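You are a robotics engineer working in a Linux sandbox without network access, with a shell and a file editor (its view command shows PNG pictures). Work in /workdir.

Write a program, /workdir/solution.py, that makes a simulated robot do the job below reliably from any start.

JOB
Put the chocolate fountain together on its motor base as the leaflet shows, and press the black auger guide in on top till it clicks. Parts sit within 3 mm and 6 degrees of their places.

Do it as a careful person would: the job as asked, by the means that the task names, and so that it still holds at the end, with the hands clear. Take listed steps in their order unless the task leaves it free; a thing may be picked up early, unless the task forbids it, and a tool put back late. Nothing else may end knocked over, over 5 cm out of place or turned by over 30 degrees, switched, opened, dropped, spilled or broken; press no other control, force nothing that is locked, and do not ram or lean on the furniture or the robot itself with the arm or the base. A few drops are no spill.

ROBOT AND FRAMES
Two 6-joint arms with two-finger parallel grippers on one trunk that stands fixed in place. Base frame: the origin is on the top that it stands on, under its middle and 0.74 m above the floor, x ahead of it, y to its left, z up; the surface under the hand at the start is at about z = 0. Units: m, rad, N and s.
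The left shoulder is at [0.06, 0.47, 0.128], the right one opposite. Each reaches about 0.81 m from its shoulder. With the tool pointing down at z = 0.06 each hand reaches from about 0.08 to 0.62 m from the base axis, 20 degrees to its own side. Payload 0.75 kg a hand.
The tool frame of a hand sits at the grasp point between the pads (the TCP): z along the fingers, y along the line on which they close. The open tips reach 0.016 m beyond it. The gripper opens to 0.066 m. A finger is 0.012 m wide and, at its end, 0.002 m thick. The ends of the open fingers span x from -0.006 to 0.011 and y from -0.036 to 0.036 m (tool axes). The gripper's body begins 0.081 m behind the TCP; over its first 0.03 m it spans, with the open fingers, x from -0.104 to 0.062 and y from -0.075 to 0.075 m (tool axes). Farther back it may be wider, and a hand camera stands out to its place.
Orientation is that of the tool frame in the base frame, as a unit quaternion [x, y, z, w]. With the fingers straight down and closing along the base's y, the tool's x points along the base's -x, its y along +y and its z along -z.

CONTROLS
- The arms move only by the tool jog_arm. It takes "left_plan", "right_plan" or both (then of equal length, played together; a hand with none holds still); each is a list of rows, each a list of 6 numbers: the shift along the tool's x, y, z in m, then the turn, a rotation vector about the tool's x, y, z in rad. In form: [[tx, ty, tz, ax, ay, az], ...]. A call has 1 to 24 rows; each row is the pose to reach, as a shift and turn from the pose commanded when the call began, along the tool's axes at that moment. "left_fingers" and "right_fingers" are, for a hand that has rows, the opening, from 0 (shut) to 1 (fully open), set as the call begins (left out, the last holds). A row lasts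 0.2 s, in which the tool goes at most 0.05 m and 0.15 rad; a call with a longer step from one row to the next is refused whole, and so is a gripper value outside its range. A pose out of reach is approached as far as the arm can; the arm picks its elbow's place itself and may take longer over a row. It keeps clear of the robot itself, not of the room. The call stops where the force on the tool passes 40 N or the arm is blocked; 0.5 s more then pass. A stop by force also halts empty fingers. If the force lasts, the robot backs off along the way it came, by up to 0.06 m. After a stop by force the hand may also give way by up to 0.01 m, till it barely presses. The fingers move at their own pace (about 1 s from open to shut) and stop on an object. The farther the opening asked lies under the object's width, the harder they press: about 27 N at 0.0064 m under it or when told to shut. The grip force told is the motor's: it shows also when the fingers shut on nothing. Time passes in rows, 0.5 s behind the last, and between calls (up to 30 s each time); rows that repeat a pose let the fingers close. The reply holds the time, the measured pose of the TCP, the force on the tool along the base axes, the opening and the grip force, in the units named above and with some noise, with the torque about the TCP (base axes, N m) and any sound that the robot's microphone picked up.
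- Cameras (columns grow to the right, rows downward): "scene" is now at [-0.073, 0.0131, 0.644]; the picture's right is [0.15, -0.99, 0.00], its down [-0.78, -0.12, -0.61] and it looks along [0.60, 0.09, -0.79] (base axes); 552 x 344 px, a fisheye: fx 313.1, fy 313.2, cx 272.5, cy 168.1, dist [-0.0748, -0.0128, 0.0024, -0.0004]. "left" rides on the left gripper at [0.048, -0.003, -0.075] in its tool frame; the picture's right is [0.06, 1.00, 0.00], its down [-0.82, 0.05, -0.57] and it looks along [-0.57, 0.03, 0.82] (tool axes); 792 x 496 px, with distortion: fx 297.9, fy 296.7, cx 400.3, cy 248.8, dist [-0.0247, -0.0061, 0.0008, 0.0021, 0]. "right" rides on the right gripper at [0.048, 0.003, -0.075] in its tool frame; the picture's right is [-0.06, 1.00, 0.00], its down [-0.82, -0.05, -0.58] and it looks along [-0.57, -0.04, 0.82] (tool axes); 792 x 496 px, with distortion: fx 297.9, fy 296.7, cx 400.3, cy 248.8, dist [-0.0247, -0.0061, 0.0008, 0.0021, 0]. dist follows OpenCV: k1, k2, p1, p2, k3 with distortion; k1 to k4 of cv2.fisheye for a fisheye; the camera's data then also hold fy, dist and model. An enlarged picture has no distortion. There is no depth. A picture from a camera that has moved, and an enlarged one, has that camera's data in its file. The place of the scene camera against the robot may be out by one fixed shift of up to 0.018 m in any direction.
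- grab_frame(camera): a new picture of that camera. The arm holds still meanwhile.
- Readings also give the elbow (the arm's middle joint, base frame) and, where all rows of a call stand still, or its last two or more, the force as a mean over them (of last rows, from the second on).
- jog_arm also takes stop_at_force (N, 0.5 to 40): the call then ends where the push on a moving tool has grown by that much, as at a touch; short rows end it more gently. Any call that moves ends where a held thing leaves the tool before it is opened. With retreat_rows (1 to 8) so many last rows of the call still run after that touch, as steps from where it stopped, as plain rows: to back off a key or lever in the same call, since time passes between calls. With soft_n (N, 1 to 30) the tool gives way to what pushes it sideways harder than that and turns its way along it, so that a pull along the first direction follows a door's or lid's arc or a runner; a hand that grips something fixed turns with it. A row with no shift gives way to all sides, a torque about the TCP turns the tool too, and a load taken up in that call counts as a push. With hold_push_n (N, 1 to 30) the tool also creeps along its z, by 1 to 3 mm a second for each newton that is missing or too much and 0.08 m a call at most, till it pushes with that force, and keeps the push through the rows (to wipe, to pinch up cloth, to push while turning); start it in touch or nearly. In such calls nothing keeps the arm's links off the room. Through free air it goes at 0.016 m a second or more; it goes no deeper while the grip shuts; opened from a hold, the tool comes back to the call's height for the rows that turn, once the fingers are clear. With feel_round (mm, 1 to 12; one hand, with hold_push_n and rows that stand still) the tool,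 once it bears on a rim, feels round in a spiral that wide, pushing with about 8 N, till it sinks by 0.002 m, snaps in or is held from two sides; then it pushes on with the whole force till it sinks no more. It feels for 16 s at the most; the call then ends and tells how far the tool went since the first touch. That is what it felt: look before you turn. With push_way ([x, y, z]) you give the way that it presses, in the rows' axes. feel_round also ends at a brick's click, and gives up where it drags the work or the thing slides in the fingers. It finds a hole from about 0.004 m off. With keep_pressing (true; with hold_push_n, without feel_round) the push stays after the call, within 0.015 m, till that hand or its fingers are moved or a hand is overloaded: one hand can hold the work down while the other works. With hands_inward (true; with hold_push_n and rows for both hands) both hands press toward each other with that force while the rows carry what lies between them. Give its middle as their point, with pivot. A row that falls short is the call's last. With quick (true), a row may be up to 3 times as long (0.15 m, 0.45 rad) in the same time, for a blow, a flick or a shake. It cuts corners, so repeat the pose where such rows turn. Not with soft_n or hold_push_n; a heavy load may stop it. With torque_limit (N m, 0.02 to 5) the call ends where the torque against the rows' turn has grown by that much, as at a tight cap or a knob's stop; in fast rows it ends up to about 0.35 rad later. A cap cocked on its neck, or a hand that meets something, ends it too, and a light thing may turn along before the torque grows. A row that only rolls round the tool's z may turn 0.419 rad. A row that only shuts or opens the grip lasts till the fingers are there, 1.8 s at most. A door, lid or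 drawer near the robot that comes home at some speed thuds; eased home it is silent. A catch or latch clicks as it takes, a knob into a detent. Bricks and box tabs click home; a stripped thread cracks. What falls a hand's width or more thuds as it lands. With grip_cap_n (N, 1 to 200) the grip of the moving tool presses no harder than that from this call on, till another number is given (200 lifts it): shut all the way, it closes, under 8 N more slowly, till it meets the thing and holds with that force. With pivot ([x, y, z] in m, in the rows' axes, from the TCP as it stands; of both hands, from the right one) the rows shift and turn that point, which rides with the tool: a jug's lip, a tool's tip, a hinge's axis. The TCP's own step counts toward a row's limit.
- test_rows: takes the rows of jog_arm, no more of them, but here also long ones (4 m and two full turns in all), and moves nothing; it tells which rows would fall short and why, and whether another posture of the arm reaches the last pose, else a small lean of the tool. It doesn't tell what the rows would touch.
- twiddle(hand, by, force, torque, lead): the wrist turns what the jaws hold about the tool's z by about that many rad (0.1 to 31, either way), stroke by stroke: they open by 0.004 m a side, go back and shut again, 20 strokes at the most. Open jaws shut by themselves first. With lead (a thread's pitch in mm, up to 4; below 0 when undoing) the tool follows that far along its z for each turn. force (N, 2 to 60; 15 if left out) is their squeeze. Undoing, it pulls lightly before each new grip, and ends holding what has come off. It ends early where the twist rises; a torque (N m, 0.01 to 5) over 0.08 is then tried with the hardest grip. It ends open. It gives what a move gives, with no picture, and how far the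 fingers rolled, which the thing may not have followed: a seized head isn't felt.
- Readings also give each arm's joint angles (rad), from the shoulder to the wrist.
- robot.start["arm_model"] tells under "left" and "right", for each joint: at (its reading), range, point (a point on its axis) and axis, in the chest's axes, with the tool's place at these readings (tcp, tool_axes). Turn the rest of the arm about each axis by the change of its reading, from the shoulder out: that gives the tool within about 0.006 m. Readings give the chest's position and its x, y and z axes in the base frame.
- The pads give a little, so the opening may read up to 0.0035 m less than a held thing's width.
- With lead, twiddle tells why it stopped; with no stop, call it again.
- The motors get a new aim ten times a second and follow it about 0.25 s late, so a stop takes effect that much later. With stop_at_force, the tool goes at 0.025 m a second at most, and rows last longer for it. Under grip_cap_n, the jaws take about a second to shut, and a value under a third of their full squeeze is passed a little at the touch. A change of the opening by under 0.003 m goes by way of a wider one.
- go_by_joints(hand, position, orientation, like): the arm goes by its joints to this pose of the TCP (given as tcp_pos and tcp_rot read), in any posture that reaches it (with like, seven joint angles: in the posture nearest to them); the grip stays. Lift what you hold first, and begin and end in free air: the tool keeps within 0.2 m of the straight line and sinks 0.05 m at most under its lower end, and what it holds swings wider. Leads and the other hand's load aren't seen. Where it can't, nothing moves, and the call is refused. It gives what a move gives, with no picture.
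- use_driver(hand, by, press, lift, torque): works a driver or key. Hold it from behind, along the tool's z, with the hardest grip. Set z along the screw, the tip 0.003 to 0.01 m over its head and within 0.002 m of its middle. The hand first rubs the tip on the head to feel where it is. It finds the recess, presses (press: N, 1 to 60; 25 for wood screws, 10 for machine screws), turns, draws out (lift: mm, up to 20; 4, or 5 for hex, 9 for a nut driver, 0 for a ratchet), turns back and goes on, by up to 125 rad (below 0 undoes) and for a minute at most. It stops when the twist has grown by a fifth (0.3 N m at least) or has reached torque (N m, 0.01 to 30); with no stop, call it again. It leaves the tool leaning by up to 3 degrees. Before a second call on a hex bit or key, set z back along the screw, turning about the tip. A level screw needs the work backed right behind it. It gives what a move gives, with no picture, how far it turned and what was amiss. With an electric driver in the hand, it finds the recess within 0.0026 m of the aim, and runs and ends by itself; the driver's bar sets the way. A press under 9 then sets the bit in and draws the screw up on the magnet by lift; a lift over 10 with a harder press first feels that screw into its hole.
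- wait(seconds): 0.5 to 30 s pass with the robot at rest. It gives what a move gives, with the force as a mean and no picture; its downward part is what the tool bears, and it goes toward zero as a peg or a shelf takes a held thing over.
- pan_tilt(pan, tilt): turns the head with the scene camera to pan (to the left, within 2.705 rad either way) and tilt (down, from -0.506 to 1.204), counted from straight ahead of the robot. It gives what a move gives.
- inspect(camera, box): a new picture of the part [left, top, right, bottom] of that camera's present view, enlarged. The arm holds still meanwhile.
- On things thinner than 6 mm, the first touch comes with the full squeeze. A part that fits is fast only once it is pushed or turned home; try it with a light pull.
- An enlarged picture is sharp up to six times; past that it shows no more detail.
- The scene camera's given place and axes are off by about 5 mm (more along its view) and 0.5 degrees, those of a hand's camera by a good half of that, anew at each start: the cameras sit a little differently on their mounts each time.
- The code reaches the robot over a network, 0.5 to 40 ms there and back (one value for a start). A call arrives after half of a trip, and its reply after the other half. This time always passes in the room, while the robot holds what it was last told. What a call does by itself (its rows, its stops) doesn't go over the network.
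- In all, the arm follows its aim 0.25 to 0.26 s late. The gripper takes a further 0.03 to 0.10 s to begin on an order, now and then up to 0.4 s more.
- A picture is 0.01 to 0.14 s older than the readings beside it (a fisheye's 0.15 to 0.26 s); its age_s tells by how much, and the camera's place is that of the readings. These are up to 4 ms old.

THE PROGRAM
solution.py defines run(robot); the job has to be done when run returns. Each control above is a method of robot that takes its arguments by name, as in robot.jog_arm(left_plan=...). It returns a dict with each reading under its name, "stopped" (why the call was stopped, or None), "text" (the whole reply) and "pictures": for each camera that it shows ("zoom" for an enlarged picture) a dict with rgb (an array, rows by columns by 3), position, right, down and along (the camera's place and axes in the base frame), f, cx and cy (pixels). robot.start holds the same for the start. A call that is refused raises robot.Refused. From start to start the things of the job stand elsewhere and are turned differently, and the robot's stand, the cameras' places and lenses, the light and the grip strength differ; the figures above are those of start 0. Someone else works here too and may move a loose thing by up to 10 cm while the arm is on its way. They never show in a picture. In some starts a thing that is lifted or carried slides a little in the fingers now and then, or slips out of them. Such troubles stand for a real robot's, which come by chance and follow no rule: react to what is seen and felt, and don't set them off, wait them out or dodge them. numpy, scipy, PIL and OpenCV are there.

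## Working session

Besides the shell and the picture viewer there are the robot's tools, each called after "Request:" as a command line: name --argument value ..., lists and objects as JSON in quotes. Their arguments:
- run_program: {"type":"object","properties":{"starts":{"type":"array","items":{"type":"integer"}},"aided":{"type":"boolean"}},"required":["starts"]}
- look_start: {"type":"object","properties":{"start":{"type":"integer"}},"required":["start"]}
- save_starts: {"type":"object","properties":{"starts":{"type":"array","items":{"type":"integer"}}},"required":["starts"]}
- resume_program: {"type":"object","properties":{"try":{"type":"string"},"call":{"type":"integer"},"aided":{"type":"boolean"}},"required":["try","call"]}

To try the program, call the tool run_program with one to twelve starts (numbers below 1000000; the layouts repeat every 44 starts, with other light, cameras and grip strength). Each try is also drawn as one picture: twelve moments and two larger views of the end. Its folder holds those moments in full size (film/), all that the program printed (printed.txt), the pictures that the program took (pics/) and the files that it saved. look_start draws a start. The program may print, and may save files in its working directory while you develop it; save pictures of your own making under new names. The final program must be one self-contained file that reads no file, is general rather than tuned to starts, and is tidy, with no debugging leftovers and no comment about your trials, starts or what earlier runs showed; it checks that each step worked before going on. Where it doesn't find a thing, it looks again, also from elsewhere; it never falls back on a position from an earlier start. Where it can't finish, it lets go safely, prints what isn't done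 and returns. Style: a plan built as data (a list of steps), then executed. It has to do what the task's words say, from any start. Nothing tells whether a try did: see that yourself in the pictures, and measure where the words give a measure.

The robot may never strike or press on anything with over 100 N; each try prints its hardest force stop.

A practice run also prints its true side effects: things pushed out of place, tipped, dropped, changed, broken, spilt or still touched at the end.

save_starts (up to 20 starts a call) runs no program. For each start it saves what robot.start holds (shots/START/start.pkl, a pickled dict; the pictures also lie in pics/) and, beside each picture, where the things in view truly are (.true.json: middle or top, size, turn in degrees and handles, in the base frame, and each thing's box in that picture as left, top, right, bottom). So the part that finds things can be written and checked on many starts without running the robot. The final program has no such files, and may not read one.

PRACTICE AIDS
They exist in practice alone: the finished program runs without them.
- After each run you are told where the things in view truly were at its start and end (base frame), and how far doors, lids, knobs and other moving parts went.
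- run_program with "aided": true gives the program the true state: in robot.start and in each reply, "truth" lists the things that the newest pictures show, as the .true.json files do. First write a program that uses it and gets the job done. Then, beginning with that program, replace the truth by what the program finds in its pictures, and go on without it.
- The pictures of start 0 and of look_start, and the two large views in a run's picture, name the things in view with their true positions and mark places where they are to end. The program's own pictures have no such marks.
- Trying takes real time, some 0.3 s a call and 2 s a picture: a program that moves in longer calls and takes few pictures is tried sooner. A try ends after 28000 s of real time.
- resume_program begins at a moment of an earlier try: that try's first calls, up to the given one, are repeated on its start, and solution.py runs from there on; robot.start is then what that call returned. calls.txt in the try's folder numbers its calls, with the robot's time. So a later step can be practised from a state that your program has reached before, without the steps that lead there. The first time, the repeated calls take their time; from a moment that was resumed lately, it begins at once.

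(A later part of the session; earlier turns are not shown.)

```bash
cd /workdir && sed -n 961,1420p solution.py
```

```text
        needed = np.minimum(room(np.array([start, goal])).min(0) - 0.003, 0.025)
        paths = [[start, goal]]
        for shoulder, elbow in itertools.product(np.arange(-0.8, 0.81, 0.16), np.arange(0.8, 2.41, 0.2)):
            first, middle, last = (lifted(q, shoulder, elbow) for q in (start, (start + goal) / 2, goal))
            paths += [[start, *stops, goal] for stops in ([first], [middle], [last], [first, last])]
        path = next(filter(clear, sorted(paths, key=length)), None)
        if path is None:
            chance = np.random.default_rng(0)
            stops = start + chance.random((1500, 1)) * (goal - start) + chance.normal(0, 0.4, (1500, 6))
            stops = np.clip(stops, *linkage.limits)
            stops = stops[(room(stops) >= needed).all(1)][:150]
            firsts, lasts = ([q for q in stops if clear([end, q])] for end in (start, goal))
            paths = [[start, first, last, goal] for first in firsts for last in lasts]
            path = next(filter(clear, sorted(paths, key=length)[:200]), None)
        return path and path[1:]


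def ball_gaps(points, balls):
    """The distance from each point to the surface of the nearest ball."""
    apart = np.linalg.norm(points[..., :, None, :3] - balls[..., None, :, :3], axis=-1)
    return (apart - balls[..., None, :, 3]).min(-1)


def shortfall(value, wanted):
    return np.maximum(0, 1 - value / wanted) ** 2


# ---------------------------------------------------------------- looking

# How far a fitted pose may lie from where it was sought, in shift and in turn.
STANDING = (0.004, 0.004, 0.002, 0.004, 0.004, 0.2)
FALLEN = (0.008, 0.008, 0.006, 0.06, 0.06, 0.06)
ON_TOWER = (0.003, 0.003, 0.0003, 0.004, 0.004, 1e-4)


def spun(T, shape):
    """T with each of the spins about its axis that the shape has to be tried at."""
    return [T @ pose(np.zeros(3), about(2, spin)) for spin in shape.spins]


def tilted(T, shape, angle, sides=6):
    """T itself and T tilted by this angle to so many sides, about the shape's middle."""
    middle = UP * shape.height / 2
    return [T] + [T @ pose(middle, turn(axis * angle)) @ pose(-middle) for axis in circle(sides)]


def swayed(T, camera):
    """T as it would seem to stand if the camera were turned by a few degrees to any side."""
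    return [camera @ pose(np.zeros(3), turn(axis * 0.045 * ring)) @ inverse(camera) @ T
            for ring in range(4) for axis in circle(max(6 * ring, 1))]


def fallen(shape):
    """The poses in which the shape can lie on the table or lean on something."""
    tilts = [*shape.falls, *(np.arange(0.5, 1.5, 0.17) if shape.height > 0.1 else (0.15, 0.3))]
    return [T for tilt in tilts
            for T in shape.resting(about(2, np.arange(48 if tilt < 3 else 1) * np.pi / 24) @ about(1, tilt))]


def aligner(T, goal):
    """The motion that puts T's origin and axis on those of the goal."""
    return nudged(T, way_to(T, goal)) @ inverse(T)


def upright(T, height=0.0):
    """T stood upright at this height, keeping its spin."""
    return pose(np.r_[T[:2, 3], height], turn(turn_between(T[:3, 2], UP)) @ T[:3, :3])


class Cell:
    """The robot with its cameras, and where the parts are known to be."""

    def __init__(self, robot):
        self.robot = robot
        self.arms = {side: Arm(robot, side) for side in ("left", "right")}
        self.lenses = dict(robot.start["pictures"])
        self.scene = camera_pose(self.lenses["scene"])
        self.fixes = {camera: np.eye(4) for camera in ("scene", "left", "right")}
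        self.poses = {}
        self.tower = [BASE]
        self.first_edges = None
        self.ground, self.fence = [], np.array([[1.0, 0.0, -0.5]])

    def other(self, arm):
        return self.arms["right" if arm.side == "left" else "left"]

    def camera(self, name):
        if name == "scene":
            return self.fixes[name] @ self.scene
        arm = self.arms[name]
        return self.fixes[name] @ arm.tool @ inverse(arm.mount_error) @ arm.mount

    def settle(self):
        reply = self.robot.wait(seconds=0.5)
        for arm in self.arms.values():
            arm.read(reply)

    def picture(self, name, box):
        return self.robot.inspect(camera=name, box=[int(round(edge)) for edge in box])["pictures"]["zoom"]

    def view(self, name, picture):
        given = camera_pose(picture)
        return View(picture, self.fixes[name] @ (given if name == "scene" else self.arms[name].true_camera(given)))

    def look(self, name, shape, T, margin):
        """An enlarged view of the shape at T with a margin around it."""
        lens = self.lenses[name]
        size = np.array(lens["rgb"].shape[1::-1])
        ring = circle(12) * (shape.radius + margin)
        points = apply(inverse(self.camera(name)) @ T, np.vstack([ring - UP * margin,
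                                                                  ring + UP * (shape.height + margin)]))
        angle = np.arctan2(np.linalg.norm(points[:, :2], axis=1), points[:, 2])
        bent = angle * (1 + lens["dist"][0] * angle ** 2) if name == "scene" else np.tan(np.minimum(angle, 1.3))
        pixels = unit(points[:, :2]) * bent[:, None] * lens["f"] + (lens["cx"], lens["cy"])
        low, high = np.clip([pixels.min(0), pixels.max(0)], 0, size)
        middle, half = (low + high) / 2, np.maximum((high - low) / 2, size / 14)
        return self.view(name, self.picture(name, np.r_[np.maximum(middle - half, 0), np.minimum(middle + half, size)]))

    def overview(self, name):
        """All that a camera shows of the table, put together from enlarged pictures."""
        if name == "scene":
            boxes = [(u - 75, v - 75, u + 75, v + 75) for u in (140, 265, 390) for v in (110, 235)]
        else:
            boxes = [(u, v, u + 416, v + 260) for u in (0, 376) for v in (0, 236)]
        return self.view(name, joined([self.picture(name, box) for box in boxes], 800 if name == "scene" else 550))

    def bodies(self, without=()):
        """All that may hide a part: the other parts and the arms."""
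        return ([(Balls(arm.balls()), np.eye(4)) for arm in self.arms.values()]
                + [(SHAPES[name], T) for name, T in self.poses.items() if name not in without])

    def calibrate_hand(self, arm):
        """Find how the hand's camera sits on its mount, from where the open fingertips show."""
        picture = self.picture(arm.side, (200, 110, 600, 360))
        view = View(picture, inverse(arm.nominal.tool(arm.q)) @ camera_pose(picture))
        fit = seek([view], Fingertips(), [np.eye(4)], (0.009,) * 3, (0.004,) * 3 + (0.002,) * 3)
        if fit.score > SEEN:
            arm.mount_error = fit.pose
        return fit.score > SEEN

    def candidates(self, view, name, starts, step=0.003):
        """The fits of the part that show best when the starts are moved over the free table, best first."""
        shape, found = SHAPES[name], []
        shifts, others = grid(0.06, 0.06, 0, step), self.bodies([name])
        for x, y, T in itertools.product(np.arange(-0.06, 0.55, 0.12), np.arange(-0.42, 0.55, 0.12), starts):
            found += peaks([view], shape, pose([x, y, 0]) @ T, shifts, step, [], -300)
        taken = self.covers([name, "basin" * ("basin" in self.tower), STAND * (name == "auger")])
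        centres, reach = taken[:, :2], taken[:, 2] + 0.6 * shape.radius
        free = [(score, T) for score, T in found
                if (np.linalg.norm(along(T, shape.height / 2)[:2] - centres, axis=1) > reach).all()]
        fits = [refine([view], shape, T, np.maximum(FALLEN if tilt_of(T) else STANDING, 0.004), others, step + 0.001)
                for _, T in sorted(free, key=lambda peak: -peak[0])[:min(8 + len(starts) // 2, 40)]]
        shown = [fit for fit in fits if fit.count > max(20, 0.4 * len(outline(view, shape, fit.pose, margin=-300)[0]))]
        return sorted(shown, key=lambda fit: -fit.score)

    def confirm(self, name, camera, T, half, least=SEEN):
        """Look closely for a part that should rest near T, and note its pose if it is there.

        Tells whether it is, or None if that can't be seen."""
        shape, others = SHAPES[name], self.bodies([name])
        view = self.look(camera, shape, T, half + 0.005)
        if len(outline(view, shape, T, others)[0]) < 40:
            return None
        fits = []
        for end in tilted(T, shape, np.pi, int(lying(T) or np.pi in shape.falls)):
            sigma = FALLEN if 0.1 < tilt_of(T) < 3 else STANDING
            fits.append(seek([view], shape, spun(end, shape), (half, half, 0), sigma, others))
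        fit = max(fits, key=lambda fit: fit.score)
        if fit.score <= least:
            return False
        self.poses[name] = upright(fit.pose, shape.span(T)[0]) if tilt_of(fit.pose) < 0.1 else fit.pose
        return True

    def find(self, name, camera, view, starts):
        """Search an overview for the part in any of these attitudes, and look closely at a find that stands out."""
        shape, fits = SHAPES[name], self.candidates(view, name, starts)
        middles = [along(fit.pose, shape.height / 2) for fit in fits]
        rivals = [fit.score for fit, middle in zip(fits, middles)
                  if np.linalg.norm(middle - middles[0]) > 0.02 + shape.height / 2]
        if fits and fits[0].score > max(rivals, default=0) + 0.05:
            T = fits[0].pose
            self.confirm(name, camera, upright(T) if tilt_of(T) < 0.1 else T, 0.008 + 0.022 * lying(T), SURE)

    def search(self, names, camera, falls):
        """Search the table with one camera for parts whose places aren't known; with falls, also fallen over."""
        view = self.overview(camera)
        if not self.poses and camera == "scene":
            self.level_scene(view)
            self.first_edges = view.field(1)
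        for name in sorted(names, key=lambda name: -SHAPES[name].radius):
            if name == "auger" and name not in self.poses and STAND in self.poses:
                self.confirm(name, camera, raised(self.poses[STAND], SHAPES[STAND].height), 0.005)
            if name not in self.poses:
                self.find(name, camera, view, [np.eye(4)])
        for name in names:
            if falls and name not in self.poses:
                if camera == "scene":
                    view.forget(self.first_edges)
                self.find(name, camera, view, fallen(SHAPES[name]))
        self.fence_in()

    def level_scene(self, view):
        """Correct the scene camera's height and tilt by the two widest parts, which stand on the table."""
        for name in ("basin", BASE):
            found = self.candidates(view, name, [pose(UP * height) for height in (-0.016, 0.0, 0.016)], 0.005)
            if found:
                close = self.look("scene", SHAPES[name], found[0].pose, 0.012)
                fit = seek([close], SHAPES[name], [found[0].pose], (0.012,) * 3, (0.02,) * 6, self.bodies([name]))
                if fit.score > SEEN:
                    self.poses[name] = fit.pose
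        if self.poses:
            mean = np.mean(list(self.poses.values()), axis=0)
            table = pose(mean[:3, 3], turn(turn_between(UP, unit(mean[:3, 2]))))
            self.fixes["scene"] = upright(table) @ inverse(table)
            view.camera = self.fixes["scene"] @ view.camera
            self.poses = {name: upright(self.fixes["scene"] @ T) for name, T in self.poses.items()}

    def turn_head(self):
        self.robot.pan_tilt(pan=0.0, tilt=1.0)
        self.scene = camera_pose(self.picture("scene", (0, 0, 200, 200)))

    def covers(self, without=()):
        """Upright cylinders (x, y, radius, top) that cover the parts."""
        return np.array([cylinder for name, T in self.poses.items() if name not in without
                         for cylinder in SHAPES[name].cover(T)]).reshape(-1, 4)

    def top_near(self, cylinders, without=()):
        """The height of the tallest part that reaches into any of the cylinders."""
        own, others = np.array(cylinders)[:, None], self.covers(without)
        near = np.linalg.norm(own[..., :2] - others[:, :2], axis=2) < own[..., 2] + others[:, 2]
        return others[near.any(0), 3].max(initial=0.0)

    def fence_in(self):
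        """Widen the work area to take in all parts."""
        self.ground += [(x, y) + rim[:2] * radius for x, y, radius, _ in self.covers() for rim in circle(16)]
        if self.ground:
            self.fence = ConvexHull(self.ground).equations

    def room(self, arm, without=(), extra=()):
        """The room for an arm's moves, leaving out the parts named and taking in the extra cylinders."""
        mast = MAST + np.r_[arm.linkage.shoulder - arm.nominal.shoulder, 0]
        cylinders = [*mast, (*self.scene[:2, 3], 0.04, 0.8), *extra, *self.covers(without)]
        for x, y, _ in (each.nominal.shoulder for each in self.arms.values()):
            cylinders += [(x, y, 0.115, 0.025), (x, y, 0.08, 0.085), (x, y, 0.05, 0.16)]
        return Room(cylinders, self.fence, self.other(arm).balls())

    def tower_body(self, host):
        """The host part with all that has been put on after it, in the host's frame."""
        names = [name for name in self.tower[self.tower.index(host):] if name != "auger" or "column" not in self.tower]
        return names, Stack([(SHAPES[name], inverse(self.poses[host]) @ self.poses[name]) for name in names])

    def follow_tower(self, host):
        """Note where the tower stands now, as the scene camera sees it."""
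        (names, body), T = self.tower_body(host), self.poses[host]
        for half in (0.007, 0.11):
            view = self.look("scene", body, T, half + 0.005)
            fit = seek([view], body, [T], (half, half, 0), ON_TOWER, self.bodies(names))
            shift = (fit.pose[:3, 3] - T[:3, 3]) * (1, 1, 0)
            if fit.score > (FAINT if half > 0.01 and np.linalg.norm(shift) < 0.004 else PLAIN):
                for name in self.tower:
                    self.poses[name] = pose(shift) @ self.poses[name]
                return
        raise Trouble("the tower doesn't show")

    def train_on_tower(self, arm, host):
        """Correct a watching hand's camera so that it sees the tower where the scene camera does."""
        self.settle()
        self.fixes[arm.side] = fix = np.eye(4)
        for foot, margin, half in ((BASE, 0.06, 0.018), (host, 0.012, 0.008)):
            (names, body), T = self.tower_body(foot), self.poses[foot]
            view = self.look(arm.side, body, T, margin)
            starts = swayed(T, self.camera(arm.side)) if half > 0.01 else [T]
            fit = seek([view], body, starts, (half,) * 3, (0.02,) * 3 + (0.06, 0.06, 1e-4), self.bodies(names))
            if fit.score < SEEN:
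                raise Trouble(f"the {arm.side} hand's camera doesn't see the tower")
            self.fixes[arm.side] = fix = aligner(fit.pose, T) @ fix
        seen = inverse(fix @ arm.tool) @ T
        arm.correct(seen, T, (0.002, 0.002, 0.002, 0.004, 0.004))
        self.fixes[arm.side] = aligner(arm.tool @ seen, T)

    def anchor(self, view, host, half=0.0):
        """Correct a view's camera so that it sees the tower where that is known to stand. Tells whether it shows."""
        (names, body), T = self.tower_body(host), self.poses[host]
        sigma = (FREE[:5] if half else (0.002,) * 3 + (0.01, 0.01)) + (1e-4,)
        if half:
            fit = seek([view], body, [T], (half,) * 3, sigma, self.bodies(names))
        else:
            fit = refine([view], body, T, sigma, self.bodies(names), 0.003)
        shows = fit.score > SEEN and fit.count > 50
        view.anchor, view.doubt = T[:3, 3], fit.spread if shows else np.diag(np.square(sigma))
        if shows:
            view.camera = aligner(fit.pose, T) @ view.camera
        return shows


# ---------------------------------------------------------------- choosing moves

# grip: the part's frame in the tool's frame. way: the shifts above the part by way of which it is reached and lifted.
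# start, end: the joint angles above the part and above the place where it goes.
Move = namedtuple("Move", "cost step arm grip way start end place")


def opening(step):
    """How far the fingers open to pass the part down to where they hold it."""
    if step.pinch:
        return 0.03
    return min(2 * max(r for r, z in SHAPES[step.part].hull if z > step.grip - 0.006) + 0.026, OPEN_GAP)


def lean_of(grip):
    """How far the tool leans against the axis of the part that it holds."""
    return np.arctan2(-grip[0, 2], -grip[2, 2])


def grasps(step, T, linkage):
    """Tool poses for gripping the part at T. Those in one row differ only by a turn about the part's axis."""
    pads = np.maximum(along(T, step.grip), (-np.inf, -np.inf, 0.011))
    if step.pinch:
        radius, height, slant = SHAPES[step.part].brim
        walls = T[:3, :3] @ about(2, HEADINGS)
        pads = T[:3, 3] + walls @ (radius, 0, height)
        R = walls @ about(1, -slant) @ about(2, np.array([[-np.pi / 2], [np.pi / 2]]))
    elif lying(T):
        headings = np.arctan2(T[1, 2], T[0, 2]) + np.array([0, np.pi])
        R = turn(ROLLS[:, None] * T[:3, 2]) @ tool_axes(headings, LEANS[:, None]).reshape(-1, 1, 3, 3)
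    else:
        tilt = turn(turn_between(UP, T[:3, 2] * np.sign(T[2, 2])))
        R = tilt @ tool_axes(linkage.bearing(pads) + HEADINGS, LEANS[:, None])
        pads = pads + UP * 0.0035 * step.stepped
    return pose(pads - R @ PADS, R)


class Planner:
    """Chooses the arm, the grip and the postures for moving a part.

    setbacks: the moves whose fingers didn't get to the part, each with the part's pose at the time."""

    def __init__(self, cell):
        self.cell = cell
        self.setbacks = []

    def goal(self, step, height=0.0):
        """The part's pose so far above its seat."""
        return raised(self.cell.poses[step.host], step.seat + height)

    def clear_height(self, name, T, least=0.06):
        """How far above T a part has to be to clear all that stands near."""
        top = self.cell.top_near(np.array(SHAPES[name].cover(T)) + (0, 0, 0.035, 0), [name])
        return max(top - SHAPES[name].span(T)[0] + 0.03, least)

    def way_down(self, point, radius, low, lift):
        """The shifts, from the highest on, that lead down to a thing, round the basin's rim if it lies below that."""
        away = (point - self.cell.poses[BASE][:3, 3]) * (1, 1, 0)
        overlap = SHAPES["basin"].radius + radius + 0.018 - np.linalg.norm(away)
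        if "basin" not in self.cell.tower or overlap < 0 or point[2] > 0.05:
            return [UP * lift]
        return [unit(away) * overlap + UP * lift, unit(away) * overlap + UP * (low + 0.015), UP * low]

    def hover(self, step, T):
        """How far above their hold the fingers clear the part at T."""
        return SHAPES[step.part].span(T)[1] - along(T, step.grip)[2] + 0.014

    def distrust(self, arm, start, T):
        """The added cost of going for the part at T with an arm that has failed there, the more in a like posture."""
        return sum(1.5 / (1 + np.linalg.norm(start - move.start)) for move, was in self.setbacks
                   if move.arm is arm and np.linalg.norm(was[:3, 3] - T[:3, 3]) < 0.02)

    def takes(self, step, T):
        """The ways in which either arm can grip the part at T, as moves without an end."""
        shape, hover, found = SHAPES[step.part], self.hover(step, T), []
        step = step._replace(pinch=bool(shape.brim) and T[2, 2] < 0)
        lift = max(self.clear_height(step.part, T), hover + 0.036, (step.grip + 0.02) * lying(T))
        inmost = min(shape.cover(T), key=lambda cover: np.linalg.norm(cover[:2] - self.cell.poses[BASE][:2, 3]))
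        way = self.way_down(np.r_[inmost[:2], shape.span(T)[0]], shape.radius, max(hover, 0.035), lift)
        for arm in self.cell.arms.values():
            tools = grasps(step, T, arm.linkage)
            costs, joints = self.cell.room(arm, [step.part]).postures(arm.linkage, tools, way, opening(step))
            for row, best in enumerate(costs.argmin(1)):
                grip = inverse(tools[row, best]) @ T
                lean = lean_of(grip)
                awkward = (lean - step.lean) ** 2 + 2 * min(lean, 0) ** 2 if standing(T) else lean ** 2 / 3
                if np.isfinite(costs[row, best]) and (abs(lean) < step.most_lean or not standing(T)):
                    cost = costs[row, best] + awkward + self.distrust(arm, joints[row, best], T)
                    found.append(Move(cost, step, arm, grip, way, joints[row, best], None, None))
        return found

    def ending(self, take, places):
        """The take as a move to the best of these poses, all on one spot. A list of that move, or an empty one."""
        cell, step, arm, shape = self.cell, take.step, take.arm, SHAPES[take.step.part]
        joint = apply(places[0], np.vstack([circle(8) * shape.radius + UP * z for z in (0, step.grip / 2)]))
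        sights = [(joint, cell.camera(name)[:3, 3]) for name in ("scene", cell.other(arm).side)]
        way = [UP * self.clear_height(step.part, places[0])]
        tools = places @ inverse(take.grip)
        costs, joints = cell.room(arm, [step.part]).postures(arm.linkage, tools, way, opening(step), sights)
        move = take._replace(cost=take.cost + costs.min(), end=joints[costs.argmin()], place=places[costs.argmin()])
        return [move] if np.isfinite(move.cost) else []

    def endings(self, takes, place):
        """The moves that bring the part to a place, with any spin about its axis."""
        places = place @ pose(np.zeros((len(HEADINGS), 3)), about(2, HEADINGS))
        return [move for take in takes for move in self.ending(take, places)]

    def seatings(self, step, T):
        """The moves that take the part from T to its seat. Only a part that can't be stood up goes there lying."""
        if not standing(T) and SHAPES[step.part].rights:
            return []
        return self.endings([take for take in self.takes(step, T) if abs(lean_of(take.grip)) < 1.6], self.goal(step))

    def rightings(self, step, T, spot):
        """The moves that take a fallen part from T to a spot on the table, where it ends up more nearly standing."""
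        shape, found = SHAPES[step.part], []
        tilts = [tilt for tilt in (*shape.rights, *shape.falls) if tilt < tilt_of(T) - 0.4]
        for take, tilt in itertools.product(self.takes(step, T) if tilts else [], tilts):
            turns = about(2, HEADINGS) @ about(1, tilt) @ about(2, -np.arctan2(take.grip[2, 1], take.grip[2, 0]))
            found += self.ending(take._replace(cost=take.cost + 2 * tilt), spot @ shape.resting(turns))
        return found

    def is_clear(self, move):
        """Whether there are clear routes to the move's start and on to its end."""
        arm, name = move.arm, move.step.part
        room, load = self.cell.room(arm, [name]), (move.grip, SHAPES[name])
        return bool(self.cell.room(arm).route(arm.linkage, arm.joints, move.start)
                    and room.route(arm.linkage, move.start, move.end, opening(move.step), load))

    def best_clear(self, moves):
        return next(filter(self.is_clear, sorted(moves, key=lambda move: move.cost)[:6]), None)

    def direct(self, step):
        """The best move that takes the part to its seat, or None."""
        return self.best_clear(self.seatings(step, self.cell.poses[step.part]))

    def free_places(self, step, radius=0.0):
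        """Places on the table with room for the part, and for this radius, the roomiest first."""
        spots = grid(0.2, 0.4, 0, 0.04) + (0.25, 0, 0)
        tower = (*self.cell.poses[BASE][:2, 3], SHAPES["basin"].radius + 0.03, 0.1)
        room = self.cell.room(self.cell.arms["left"], [step.part], [tower]).gaps(spots)
        needed = max(SHAPES[step.part].radius, radius) + 0.015
        return [pose(spots[k]) for k in np.argsort(-room) if room[k] > needed]

    def goes_on(self, step, T, spot):
        """Whether the part could be seated from T, or else stood up on the spot."""
        moves = self.seatings(step, T) or self.rightings(step, T, spot)
        return bool(moves if lying(T) else self.best_clear(moves))

    def shifting(self, step, T):
        """A move that leaves the part as it is, but at a place from which it can be taken better; or None."""
        shape, takes = SHAPES[step.part], []
        for grip in shape.height * np.array([0.5, 0.7, 0.3, 0.85, 0.15]) if lying(T) else [step.grip]:
            takes += [take._replace(cost=take.cost + 20 * abs(grip - shape.height / 2))
                      for take in self.takes(step._replace(grip=grip), T)]
        rest = min(shape.falls, key=lambda tilt: abs(tilt - tilt_of(T))) if shape.falls and not standing(T) else 0.0
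        flat = turn(unit(np.cross(UP, T[:3, 2])) * (rest - tilt_of(T))) @ T[:3, :3]
        turns = about(2, HEADINGS[::2] if lying(T) else HEADINGS) @ flat
        spots = (spot for spot in self.free_places(step, shape.height / 2 * lying(T))
                 if any(self.ending(take, spot @ shape.resting(turns)) for take in takes))
        for spot in itertools.islice(spots, 12 if lying(T) else 60):
            places = spot @ shape.resting(turns)
            works = [self.goes_on(step, place, spot) for place in (places if lying(T) else places[:1])]
            if any(works):
                usable = places[works] if lying(T) else places
```

```bash
cd /workdir && sed -n 1421,1860p solution.py
```

```text
                move = self.best_clear([move for take in takes for move in self.ending(take, usable)])
                if move:
                    return move
        return None

    def detour(self, step):
        """A move on the table that stands the part up, or else shifts it; or None."""
        T = self.cell.poses[step.part]
        rightings = [move for spot in self.free_places(step)[:6] for move in self.rightings(step, T, spot)]
        return self.best_clear(rightings) or self.shifting(step, T)


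# ---------------------------------------------------------------- the job

Region = namedtuple("Region", "radius height")
TABLE_MIDDLE = (0.27, 0.0, 0.05)
POSTS = [(0.25, 0.0), (0.33, 0.18), (0.1, 0.24)]
PUSH = 7
TRIES = 7


class Job:
    """Carries out the steps. While a part is in a hand, move is the move under way, with the grip as last seen."""

    def __init__(self, robot):
        self.robot = robot
        self.cell = Cell(robot)
        self.planner = Planner(self.cell)
        self.move = self.origin = None

    @property
    def clicked(self):
        return any(arm.clicked for arm in self.cell.arms.values())

    # -- moving about

    def travel(self, arm, goal):
        cell, move = self.cell, self.move
        unknown = [] if "column" in cell.poses and "auger" in cell.poses else [(0.25, 0.0, 0.45, 0.16)]
        room = cell.room(arm, [move.step.part] if move else [], unknown)
        load = (move.grip, SHAPES[move.step.part]) if move and move.arm is arm else None
        path = room.route(arm.linkage, arm.joints, goal, arm.gap, load)
        if path is None:
            raise Trouble(f"there is no clear way for the {arm.side} arm")
        cell.fixes[arm.side] = np.eye(4)
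        arm.go(path)

    def stand_by(self, arm, point=None, post=POSTS[0]):
        """Raise the hand to a post, so far ahead of its shoulder and inward, to look at a point or else the tower."""
        if point is None:
            point = along(self.cell.poses[BASE], 0.16) if BASE in self.cell.poses else TABLE_MIDDLE
        wrist = arm.linkage.shoulder + (post[0], -np.sign(arm.linkage.shoulder[1]) * post[1], 0.32)
        way = point - wrist
        lean = np.clip(np.arctan2(np.hypot(*way[:2]) - 0.03, -way[2] - 0.135) - 0.55, 0.2, 0.85)
        R = tool_axes(np.arctan2(way[1], way[0]), lean)
        goal = arm.linkage.solve(pose(wrist + R[:, 2] * arm.linkage.hand, R))
        if abs(goal - arm.joints).max() > 0.12:
            self.travel(arm, np.clip(goal, *arm.linkage.limits))
        if arm.gap < OPEN_GAP - 0.003:
            arm.set_gap(OPEN_GAP)

    def withdraw(self):
        for arm in sorted(self.cell.arms.values(), key=lambda arm: arm.tool[2, 3]):
            self.stand_by(arm)

    def rise(self, arm):
        """Lift the empty hand clear of what stands around it."""
        tips = arm.tool @ pose(PADS)
        lift = max(self.cell.top_near([(*tips[:2, 3], 0.05)]), 0.02) + 0.045 - tips[2, 3]
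        if lift > 0:
            way = self.planner.way_down(tips[:3, 3], 0.02, 0.03, lift)
            arm.go(arm.path_through(pose(PADS), [pose(shift) @ tips for shift in way[::-1]]), 0.35)

    # -- finding parts

    def search(self, names, falls):
        """Search for parts with the scene camera, then with each hand's camera from one post after another."""
        cell = self.cell
        for post, side in [(None, "scene"), *itertools.product(POSTS, cell.arms)]:
            if all(name in cell.poses for name in names):
                return
            if post is None:
                cell.search(names, side, falls)
                continue
            with contextlib.suppress(Trouble):
                self.stand_by(cell.arms[side], TABLE_MIDDLE, post)
                if BASE in cell.poses:
                    cell.train_on_tower(cell.arms[side], BASE)
                cell.search(names, side, falls)
            self.stand_by(cell.arms[side])

    def see_on_tower(self, step, watcher, starts):
        """The best fit of the part near any of these poses on the tower, with the hands clear."""
        cell, shape, goal = self.cell, SHAPES[step.part], self.planner.goal(step)
        cell.settle()
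        rise = max(T[2, 3] for T in starts) - goal[2, 3]
        region = Region(max(shape.radius, 0.035), shape.height + rise + 0.04)
        views = [cell.look(camera, region, raised(goal, -0.03), 0.01) for camera in ("scene", watcher.side)]
        for view in views:
            cell.anchor(view, step.host)
        others = cell.bodies([step.part])
        fit = seek(views, shape, starts, (0.007,) * 3, FREE, others)
        return fit._replace(pose=blend(views, shape, fit.pose, fit.pose, FREE, others).pose)

    def locate(self, step):
        """Find the step's part anew, and all other loose parts that are no longer where they were."""
        cell, name, shape = self.cell, step.part, SHAPES[step.part]
        last = cell.poses.pop(name, None)
        cell.follow_tower(step.host)
        before, goal = dict(cell.poses), self.planner.goal(step)
        loose = [other for other in SHAPES if other not in cell.tower]
        for other in set(loose) & set(before):
            if cell.confirm(other, "scene", before[other], 0.008) is False:
                del cell.poses[other]
        if last is not None and shape.span(last)[0] < 0.02:
            cell.confirm(name, "scene", last, 0.012)
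        elif last is None or np.linalg.norm(last[:2, 3] - goal[:2, 3]) < 0.06:
            watcher = min(cell.arms.values(), key=lambda arm: np.linalg.norm(arm.tool[:2, 3] - goal[:2, 3]))
            cell.train_on_tower(watcher, step.host)
            starts = [start for height in np.arange(0, step.entry + 0.006, 0.012)
                      for T in spun(raised(goal, height), shape) for start in tilted(T, shape, 0.12)]
            fit = self.see_on_tower(step, watcher, starts)
            if fit.score > SEEN:
                cell.poses[name] = fit.pose
        self.search(loose, falls=True)
        cell.poses = {**before, **cell.poses}
        if name not in cell.poses:
            raise Trouble(f"the {name} isn't to be seen")

    # -- taking a part

    def look_before_grip(self, arm, step, half):
        """See the part from the hand that is to take it, which learns its errors from that. Gives the hold's frame."""
        cell, name, shape, T = self.cell, step.part, SHAPES[step.part], self.cell.poses[step.part]
        cell.settle()
        view = cell.look(arm.side, shape, T, half + 0.005)
        starts = tilted(T, shape, 0.05) if half > 0.01 else [T]
        fit = seek([view], shape, starts, (half,) * 3, FREE, cell.bodies([name]))
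        if fit.score < (SEEN if half > 0.01 else FAINT):
            raise Trouble(f"the {name} isn't where it was")
        local, on_table = inverse(arm.tool) @ fit.pose, tilt_of(T) < 0.1 and T[2, 3] < 0.02
        arm.correct(local, T, (0.005, 0.005, 0.0007, 0.004, 0.004) if on_table else (0.006, 0.006, 0.005, 0.05, 0.05))
        cell.poses[name] = arm.tool @ local
        return cell.poses[name] @ pose(UP * step.grip)

    def approach(self, move):
        """Bring the open fingers round the part."""
        arm, step, pads = move.arm, move.step, move.grip @ pose(UP * move.step.grip)
        self.travel(arm, move.start)
        arm.gauge()
        hold = self.look_before_grip(arm, step, 0.028)
        if opening(step) < OPEN_GAP:
            arm.set_gap(opening(step))
        if move.way[1:]:
            arm.go(arm.path_through(pads, [pose(shift) @ hold for shift in move.way[1:]]), 0.35)
        aside = pose(unit(arm.tool[:3, 0] * (-1, -1, 0)) * 0.022 * (step.part == "basin"))
        arm.bring(pads, aside @ raised(hold, self.planner.hover(step, self.cell.poses[step.part])), 0.004)
        hold = self.look_before_grip(arm, step, 0.008)
        arm.go(arm.path_through(pads, [aside @ raised(hold, 0.002), hold]), 0.25)
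        for attempt in range(4):
            hold = self.look_before_grip(arm, step, 0.007)
            miss = way_to(arm.tool @ pads, hold)[:3]
            if np.linalg.norm(miss[:2]) < 0.0025 and -0.0015 < miss[2] < (0.001 if step.stepped else 0.0025):
                return
            if attempt < 3:
                arm.land(pads, hold)
        if np.linalg.norm(miss) > 0.004:
            raise Trouble(f"the fingers don't get round the {step.part}")

    def pick(self, move):
        """Take the part and lift it clear."""
        arm, step = move.arm, move.step
        self.planner.setbacks.append((move, self.cell.poses[step.part]))
        self.approach(move)
        origin = self.cell.poses[step.part]
        grip = inverse(arm.tool) @ origin
        arm.shut(step.pinch)
        if not arm.holds:
            raise Trouble(f"the fingers missed the {step.part}")
        self.planner.setbacks.pop()
        self.move, self.origin = move._replace(grip=grip), origin
        arm.go(arm.path_through(grip, [pose(shift) @ origin for shift in move.way[::-1]]), 0.35)
        self.check_grip()
        if apply(inverse(self.move.grip), PADS)[2] > step.top + 0.001:
            raise Trouble(f"the {step.part} has slid too far in the fingers")

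    def note_grip(self, T):
        """The held part has been seen at T."""
        self.cell.poses[self.move.step.part] = T
        self.move = self.move._replace(grip=inverse(self.move.arm.tool) @ T)

    def held_pose(self):
        """Where the held part should be, once the arm is at rest."""
        self.cell.settle()
        self.note_grip(self.move.arm.tool @ self.move.grip)
        if not self.move.arm.holds:
            raise Trouble(f"the {self.move.step.part} has slipped out")
        return self.cell.poses[self.move.step.part]

    def check_grip(self):
        """See from the hand's own camera how the part sits in the fingers."""
        T, cell, arm, step = self.held_pose(), self.cell, self.move.arm, self.move.step
        shape, others = SHAPES[step.part], cell.bodies([step.part])
        fit = seek([cell.look(arm.side, shape, T, 0.015)], shape, tilted(T, shape, 0.05), (0.008,) * 3, FREE, others)
        if fit.score < PLAIN:
            turns = about(0 if step.pinch else 1, np.linspace(-1.6, 1.6, 41))
            swings = pose(np.tile(PADS, (len(turns), 1)), turns) @ pose(-PADS)
            view = cell.look(arm.side, shape, T, 0.02 + step.grip)
            swung = seek([view], shape, list(arm.tool @ swings @ self.move.grip), (0.012,) * 3, FREE, others)
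            if swung.score > max(fit.score + 0.1, SEEN):
                fit = swung
        if fit.score < FAINT:
            raise Trouble(f"the {step.part} doesn't show in the hand")
        self.note_grip(fit.pose)

    def redirect(self, places):
        """Plan the rest of the move anew, to one of these places."""
        take = self.move._replace(start=self.move.arm.joints)
        move = self.planner.best_clear([move for place in places for move in self.planner.endings([take], place)])
        if move is None:
            raise Trouble(f"the {take.step.part} can't be brought to its place as it is held")
        self.move = move._replace(start=self.move.start)

    def carry(self):
        """Bring the held part above the move's place and in line with it, also if it swings in the fingers."""
        arm, axis = self.move.arm, self.move.place[:3, 2]
        for _ in range(3):
            if self.move.step.pinch or (arm.linkage.tool(self.move.end) @ self.move.grip)[:3, 2] @ axis < 0.97:
                self.redirect([self.move.place])
            self.travel(arm, self.move.end)
            arm.gauge()
            self.check_grip()
            if (arm.tool @ self.move.grip)[:3, 2] @ axis > 0.96:
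                return
        raise Trouble(f"the {self.move.step.part} keeps swinging in the fingers")

    # -- putting a part on

    def sight(self, half):
        """See the held part against the tower with all three cameras. Gives the step from its seat to it."""
        T, cell, arm, step = self.held_pose(), self.cell, self.move.arm, self.move.step
        shape, goal = SHAPES[step.part], self.planner.goal(step)
        below = np.clip(T[2, 3] - goal[2, 3], 0, 0.06) + 0.03
        region = Region(max(shape.radius, 0.035), shape.height + below)
        views = [cell.look(camera, region, raised(T, -below), half + 0.005)
                 for camera in ("scene", cell.other(arm).side, arm.side)]
        shown = [cell.anchor(view, step.host, span) for view, span in zip(views, (0, 0, half))]
        if not any(shown):
            raise Trouble("the tower isn't where it was")
        views, others = views if shown[2] else views[:2], cell.bodies([step.part])
        rough = seek(views, shape, tilted(T, shape, 0.04) if half > 0.01 else [T], (half,) * 3, FREE, others)
        fit = blend(views, shape, rough.pose, T, (half,) * 3 + (0.1, 0.1, 0.4), others)
        if fit.score < FAINT:
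            self.check_grip()
        else:
            noise = np.sqrt(np.diag(fit.spread))[:5] + (0.0005, 0.0005, 0.0005, 0.005, 0.005)
            arm.correct(self.move.grip, fit.pose, noise)
            self.note_grip(fit.pose)
        return way_to(goal, cell.poses[step.part])

    def line_up(self, height):
        """Bring the held part right above its seat, at this height."""
        for _ in range(3):
            self.move.arm.bring(self.move.grip, self.planner.goal(self.move.step, height), 0.001)
            off = self.sight(0.005)
            if np.linalg.norm(off[:2]) < 0.0012 and abs(off[2] - height) < 0.003 and np.linalg.norm(off[3:]) < 0.02:
                return

    def seat(self):
        """Lower the part onto its seat with a light push. Where it catches, line it up anew and feel round."""
        arm, step, goal = self.move.arm, self.move.step, self.planner.goal(self.move.step)
        self.sight(0.018)
        arm.bring(self.move.grip, raised(goal, self.planner.clear_height(step.part, goal) - 0.012), 0.003)
        height, caught = step.entry, 0
        while caught < 6:
            self.line_up(height)
            arm.press(PUSH - 3 * (step.click and not caught), 3.6, **(dict(feel_round=3) if caught % 2 else {}))
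            reached = self.sight(0.007)[2]
            if reached < 0.003 + 0.002 * step.click:
                return
            caught += height - reached < 0.04
            height = min(reached + 0.005, step.entry)
        raise Trouble(f"the {step.part} doesn't go on")

    def let_go(self):
        arm, step = self.move.arm, self.move.step
        self.move = None
        if step.pinch:
            arm.shed()
        else:
            arm.set_gap(min(opening(step), arm.gap + 0.02))
        self.rise(arm)

    def set_down(self, place):
        """Lower the held part onto a place on the table and let go."""
        arm, name = self.move.arm, self.move.step.part
        way = self.planner.way_down(place[:3, 3], SHAPES[name].radius, 0.035, 0.06)
        for shift in way[1:] + [UP * 0.02]:
            arm.bring(self.move.grip, pose(shift) @ place, 0.002)
        arm.press(3, 2.6)
        T = arm.tool @ self.move.grip
        rights = tilt_of(place) < max(SHAPES[name].rights, default=0.0) + 0.1
        self.cell.poses[name] = upright(T, place[2, 3] * standing(T)) if rights else T
        self.let_go()

    def seated(self, step):
        """Whether the part was last seen in its place, having clicked if it is to."""
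        miss = way_to(self.cell.poses[step.part], self.planner.goal(step))
        in_place = np.linalg.norm(miss[:3]) < 0.0028 and np.linalg.norm(miss[3:]) < 0.08
        return in_place and (self.clicked or not step.click)

    # -- the steps

    def prepare(self, _attempt):
        """Draw the arms back and find the parts."""
        cell = self.cell
        for arm in cell.arms.values():
            arm.aim_at(arm.q - (0, 0.015, 0.01, 0, 0, 0))
            self.stand_by(arm, TABLE_MIDDLE)
        cell.turn_head()
        for arm in cell.arms.values():
            cell.calibrate_hand(arm)
        self.search(list(SHAPES), falls=False)
        if BASE not in cell.poses:
            raise Trouble(f"the {BASE} isn't to be seen")

    def fetch(self, step):
        """Get the part into a hand that can put it on, with the other hand's camera trained on the tower."""
        for _ in range(4):
            move = self.planner.direct(step)
            if move:
                self.cell.train_on_tower(self.cell.other(move.arm), step.host)
                self.pick(move)
                return
            move = self.planner.detour(step)
            if move is None:
                break
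            self.pick(move)
            self.carry()
            self.set_down(self.move.place)
            self.withdraw()
            self.locate(step)
        raise Trouble(f"the {step.part} is out of reach")

    def fit_part(self, step):
        """Put the part on, and see that it sits in its place with the hands clear."""
        cell = self.cell
        self.withdraw()
        cell.follow_tower(step.host)
        self.fetch(step)
        arm = self.move.arm
        self.carry()
        self.seat()
        if step.click:
            arm.press_to_click(np.arange(10, 37, 3))
            if not self.clicked:
                raise Trouble(f"the {step.part} doesn't click")
        self.let_go()
        self.withdraw()
        fit = self.see_on_tower(step, cell.other(arm), [cell.poses[step.part]])
        cell.poses[step.part] = fit.pose
        if fit.score < FAINT or not self.seated(step):
            raise Trouble(f"the {step.part} doesn't sit in its place")

    def put_back(self):
        """Take the held part back to where it was, or else to a free place on the table."""
        T, arm, step = self.held_pose(), self.move.arm, self.move.step
        if step.click and self.clicked:
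            self.let_go()
            return
        lift = self.planner.clear_height(step.part, T, 0.0)
        arm.go(arm.path_through(self.move.grip, [raised(T, lift)]), 0.35)
        back = SHAPES[step.part].span(self.origin)[0] < 0.02
        if not back:
            self.redirect(self.planner.free_places(step)[:30])
        self.travel(arm, self.move.start if back else self.move.end)
        self.set_down(self.origin if back else self.move.place)

    def clear_hands(self):
        """Empty both hands and draw them back."""
        self.cell.settle()
        if self.move and not self.move.arm.holds:
            self.move = None
        for arm in self.cell.arms.values():
            if not (self.move and self.move.arm is arm):
                if arm.gap < OPEN_GAP - 0.003:
                    arm.set_gap(arm.gap + 0.02)
                self.rise(arm)
                self.stand_by(arm)
        if self.move:
            self.put_back()
        self.withdraw()

    def put_on(self, step, attempt):
        """One try at a step. Each further try begins with empty hands and a new look at everything."""
        cell = self.cell
        if not attempt:
            for arm in cell.arms.values():
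                arm.clicked = False
        if attempt or step.part not in cell.poses:
            self.clear_hands()
            self.locate(step)
        if not self.seated(step):
            if step.click and self.clicked:
                raise Trouble(f"the {step.part} has clicked, but doesn't show in its place")
            self.fit_part(step)
        cell.poses[step.part] = aligner(cell.poses[step.part], self.planner.goal(step)) @ cell.poses[step.part]
        cell.tower.append(step.part)

    def give_up(self, attempt):
        """Leave off with empty hands. A part that can't be taken back is lowered onto what is below it."""
        if attempt > 1 and self.move and self.move.arm.holds:
            for _ in range(4):
                self.move.arm.press(3, 4.6)
            self.let_go()
        self.clear_hands()

    def persist(self, action, *arguments):
        """Try an action till it goes through. Tells whether it did."""
        for attempt in range(TRIES):
            try:
                action(*arguments, attempt)
                return True
            except (Trouble, ValueError, self.robot.Refused) as trouble:
                print(f"Trouble: {trouble}.")
        return False


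def run(robot):
    job, steps = Job(robot), list(PLAN)
    if job.persist(job.prepare):
        while steps and job.persist(job.put_on, steps[0]):
            steps.pop(0)
    if steps:
        job.persist(job.give_up)
        print(f"Not done: {', '.join(step.part for step in steps)}.")
    else:
        print("Done: all parts sit in their places, and the auger guide has clicked.")
```

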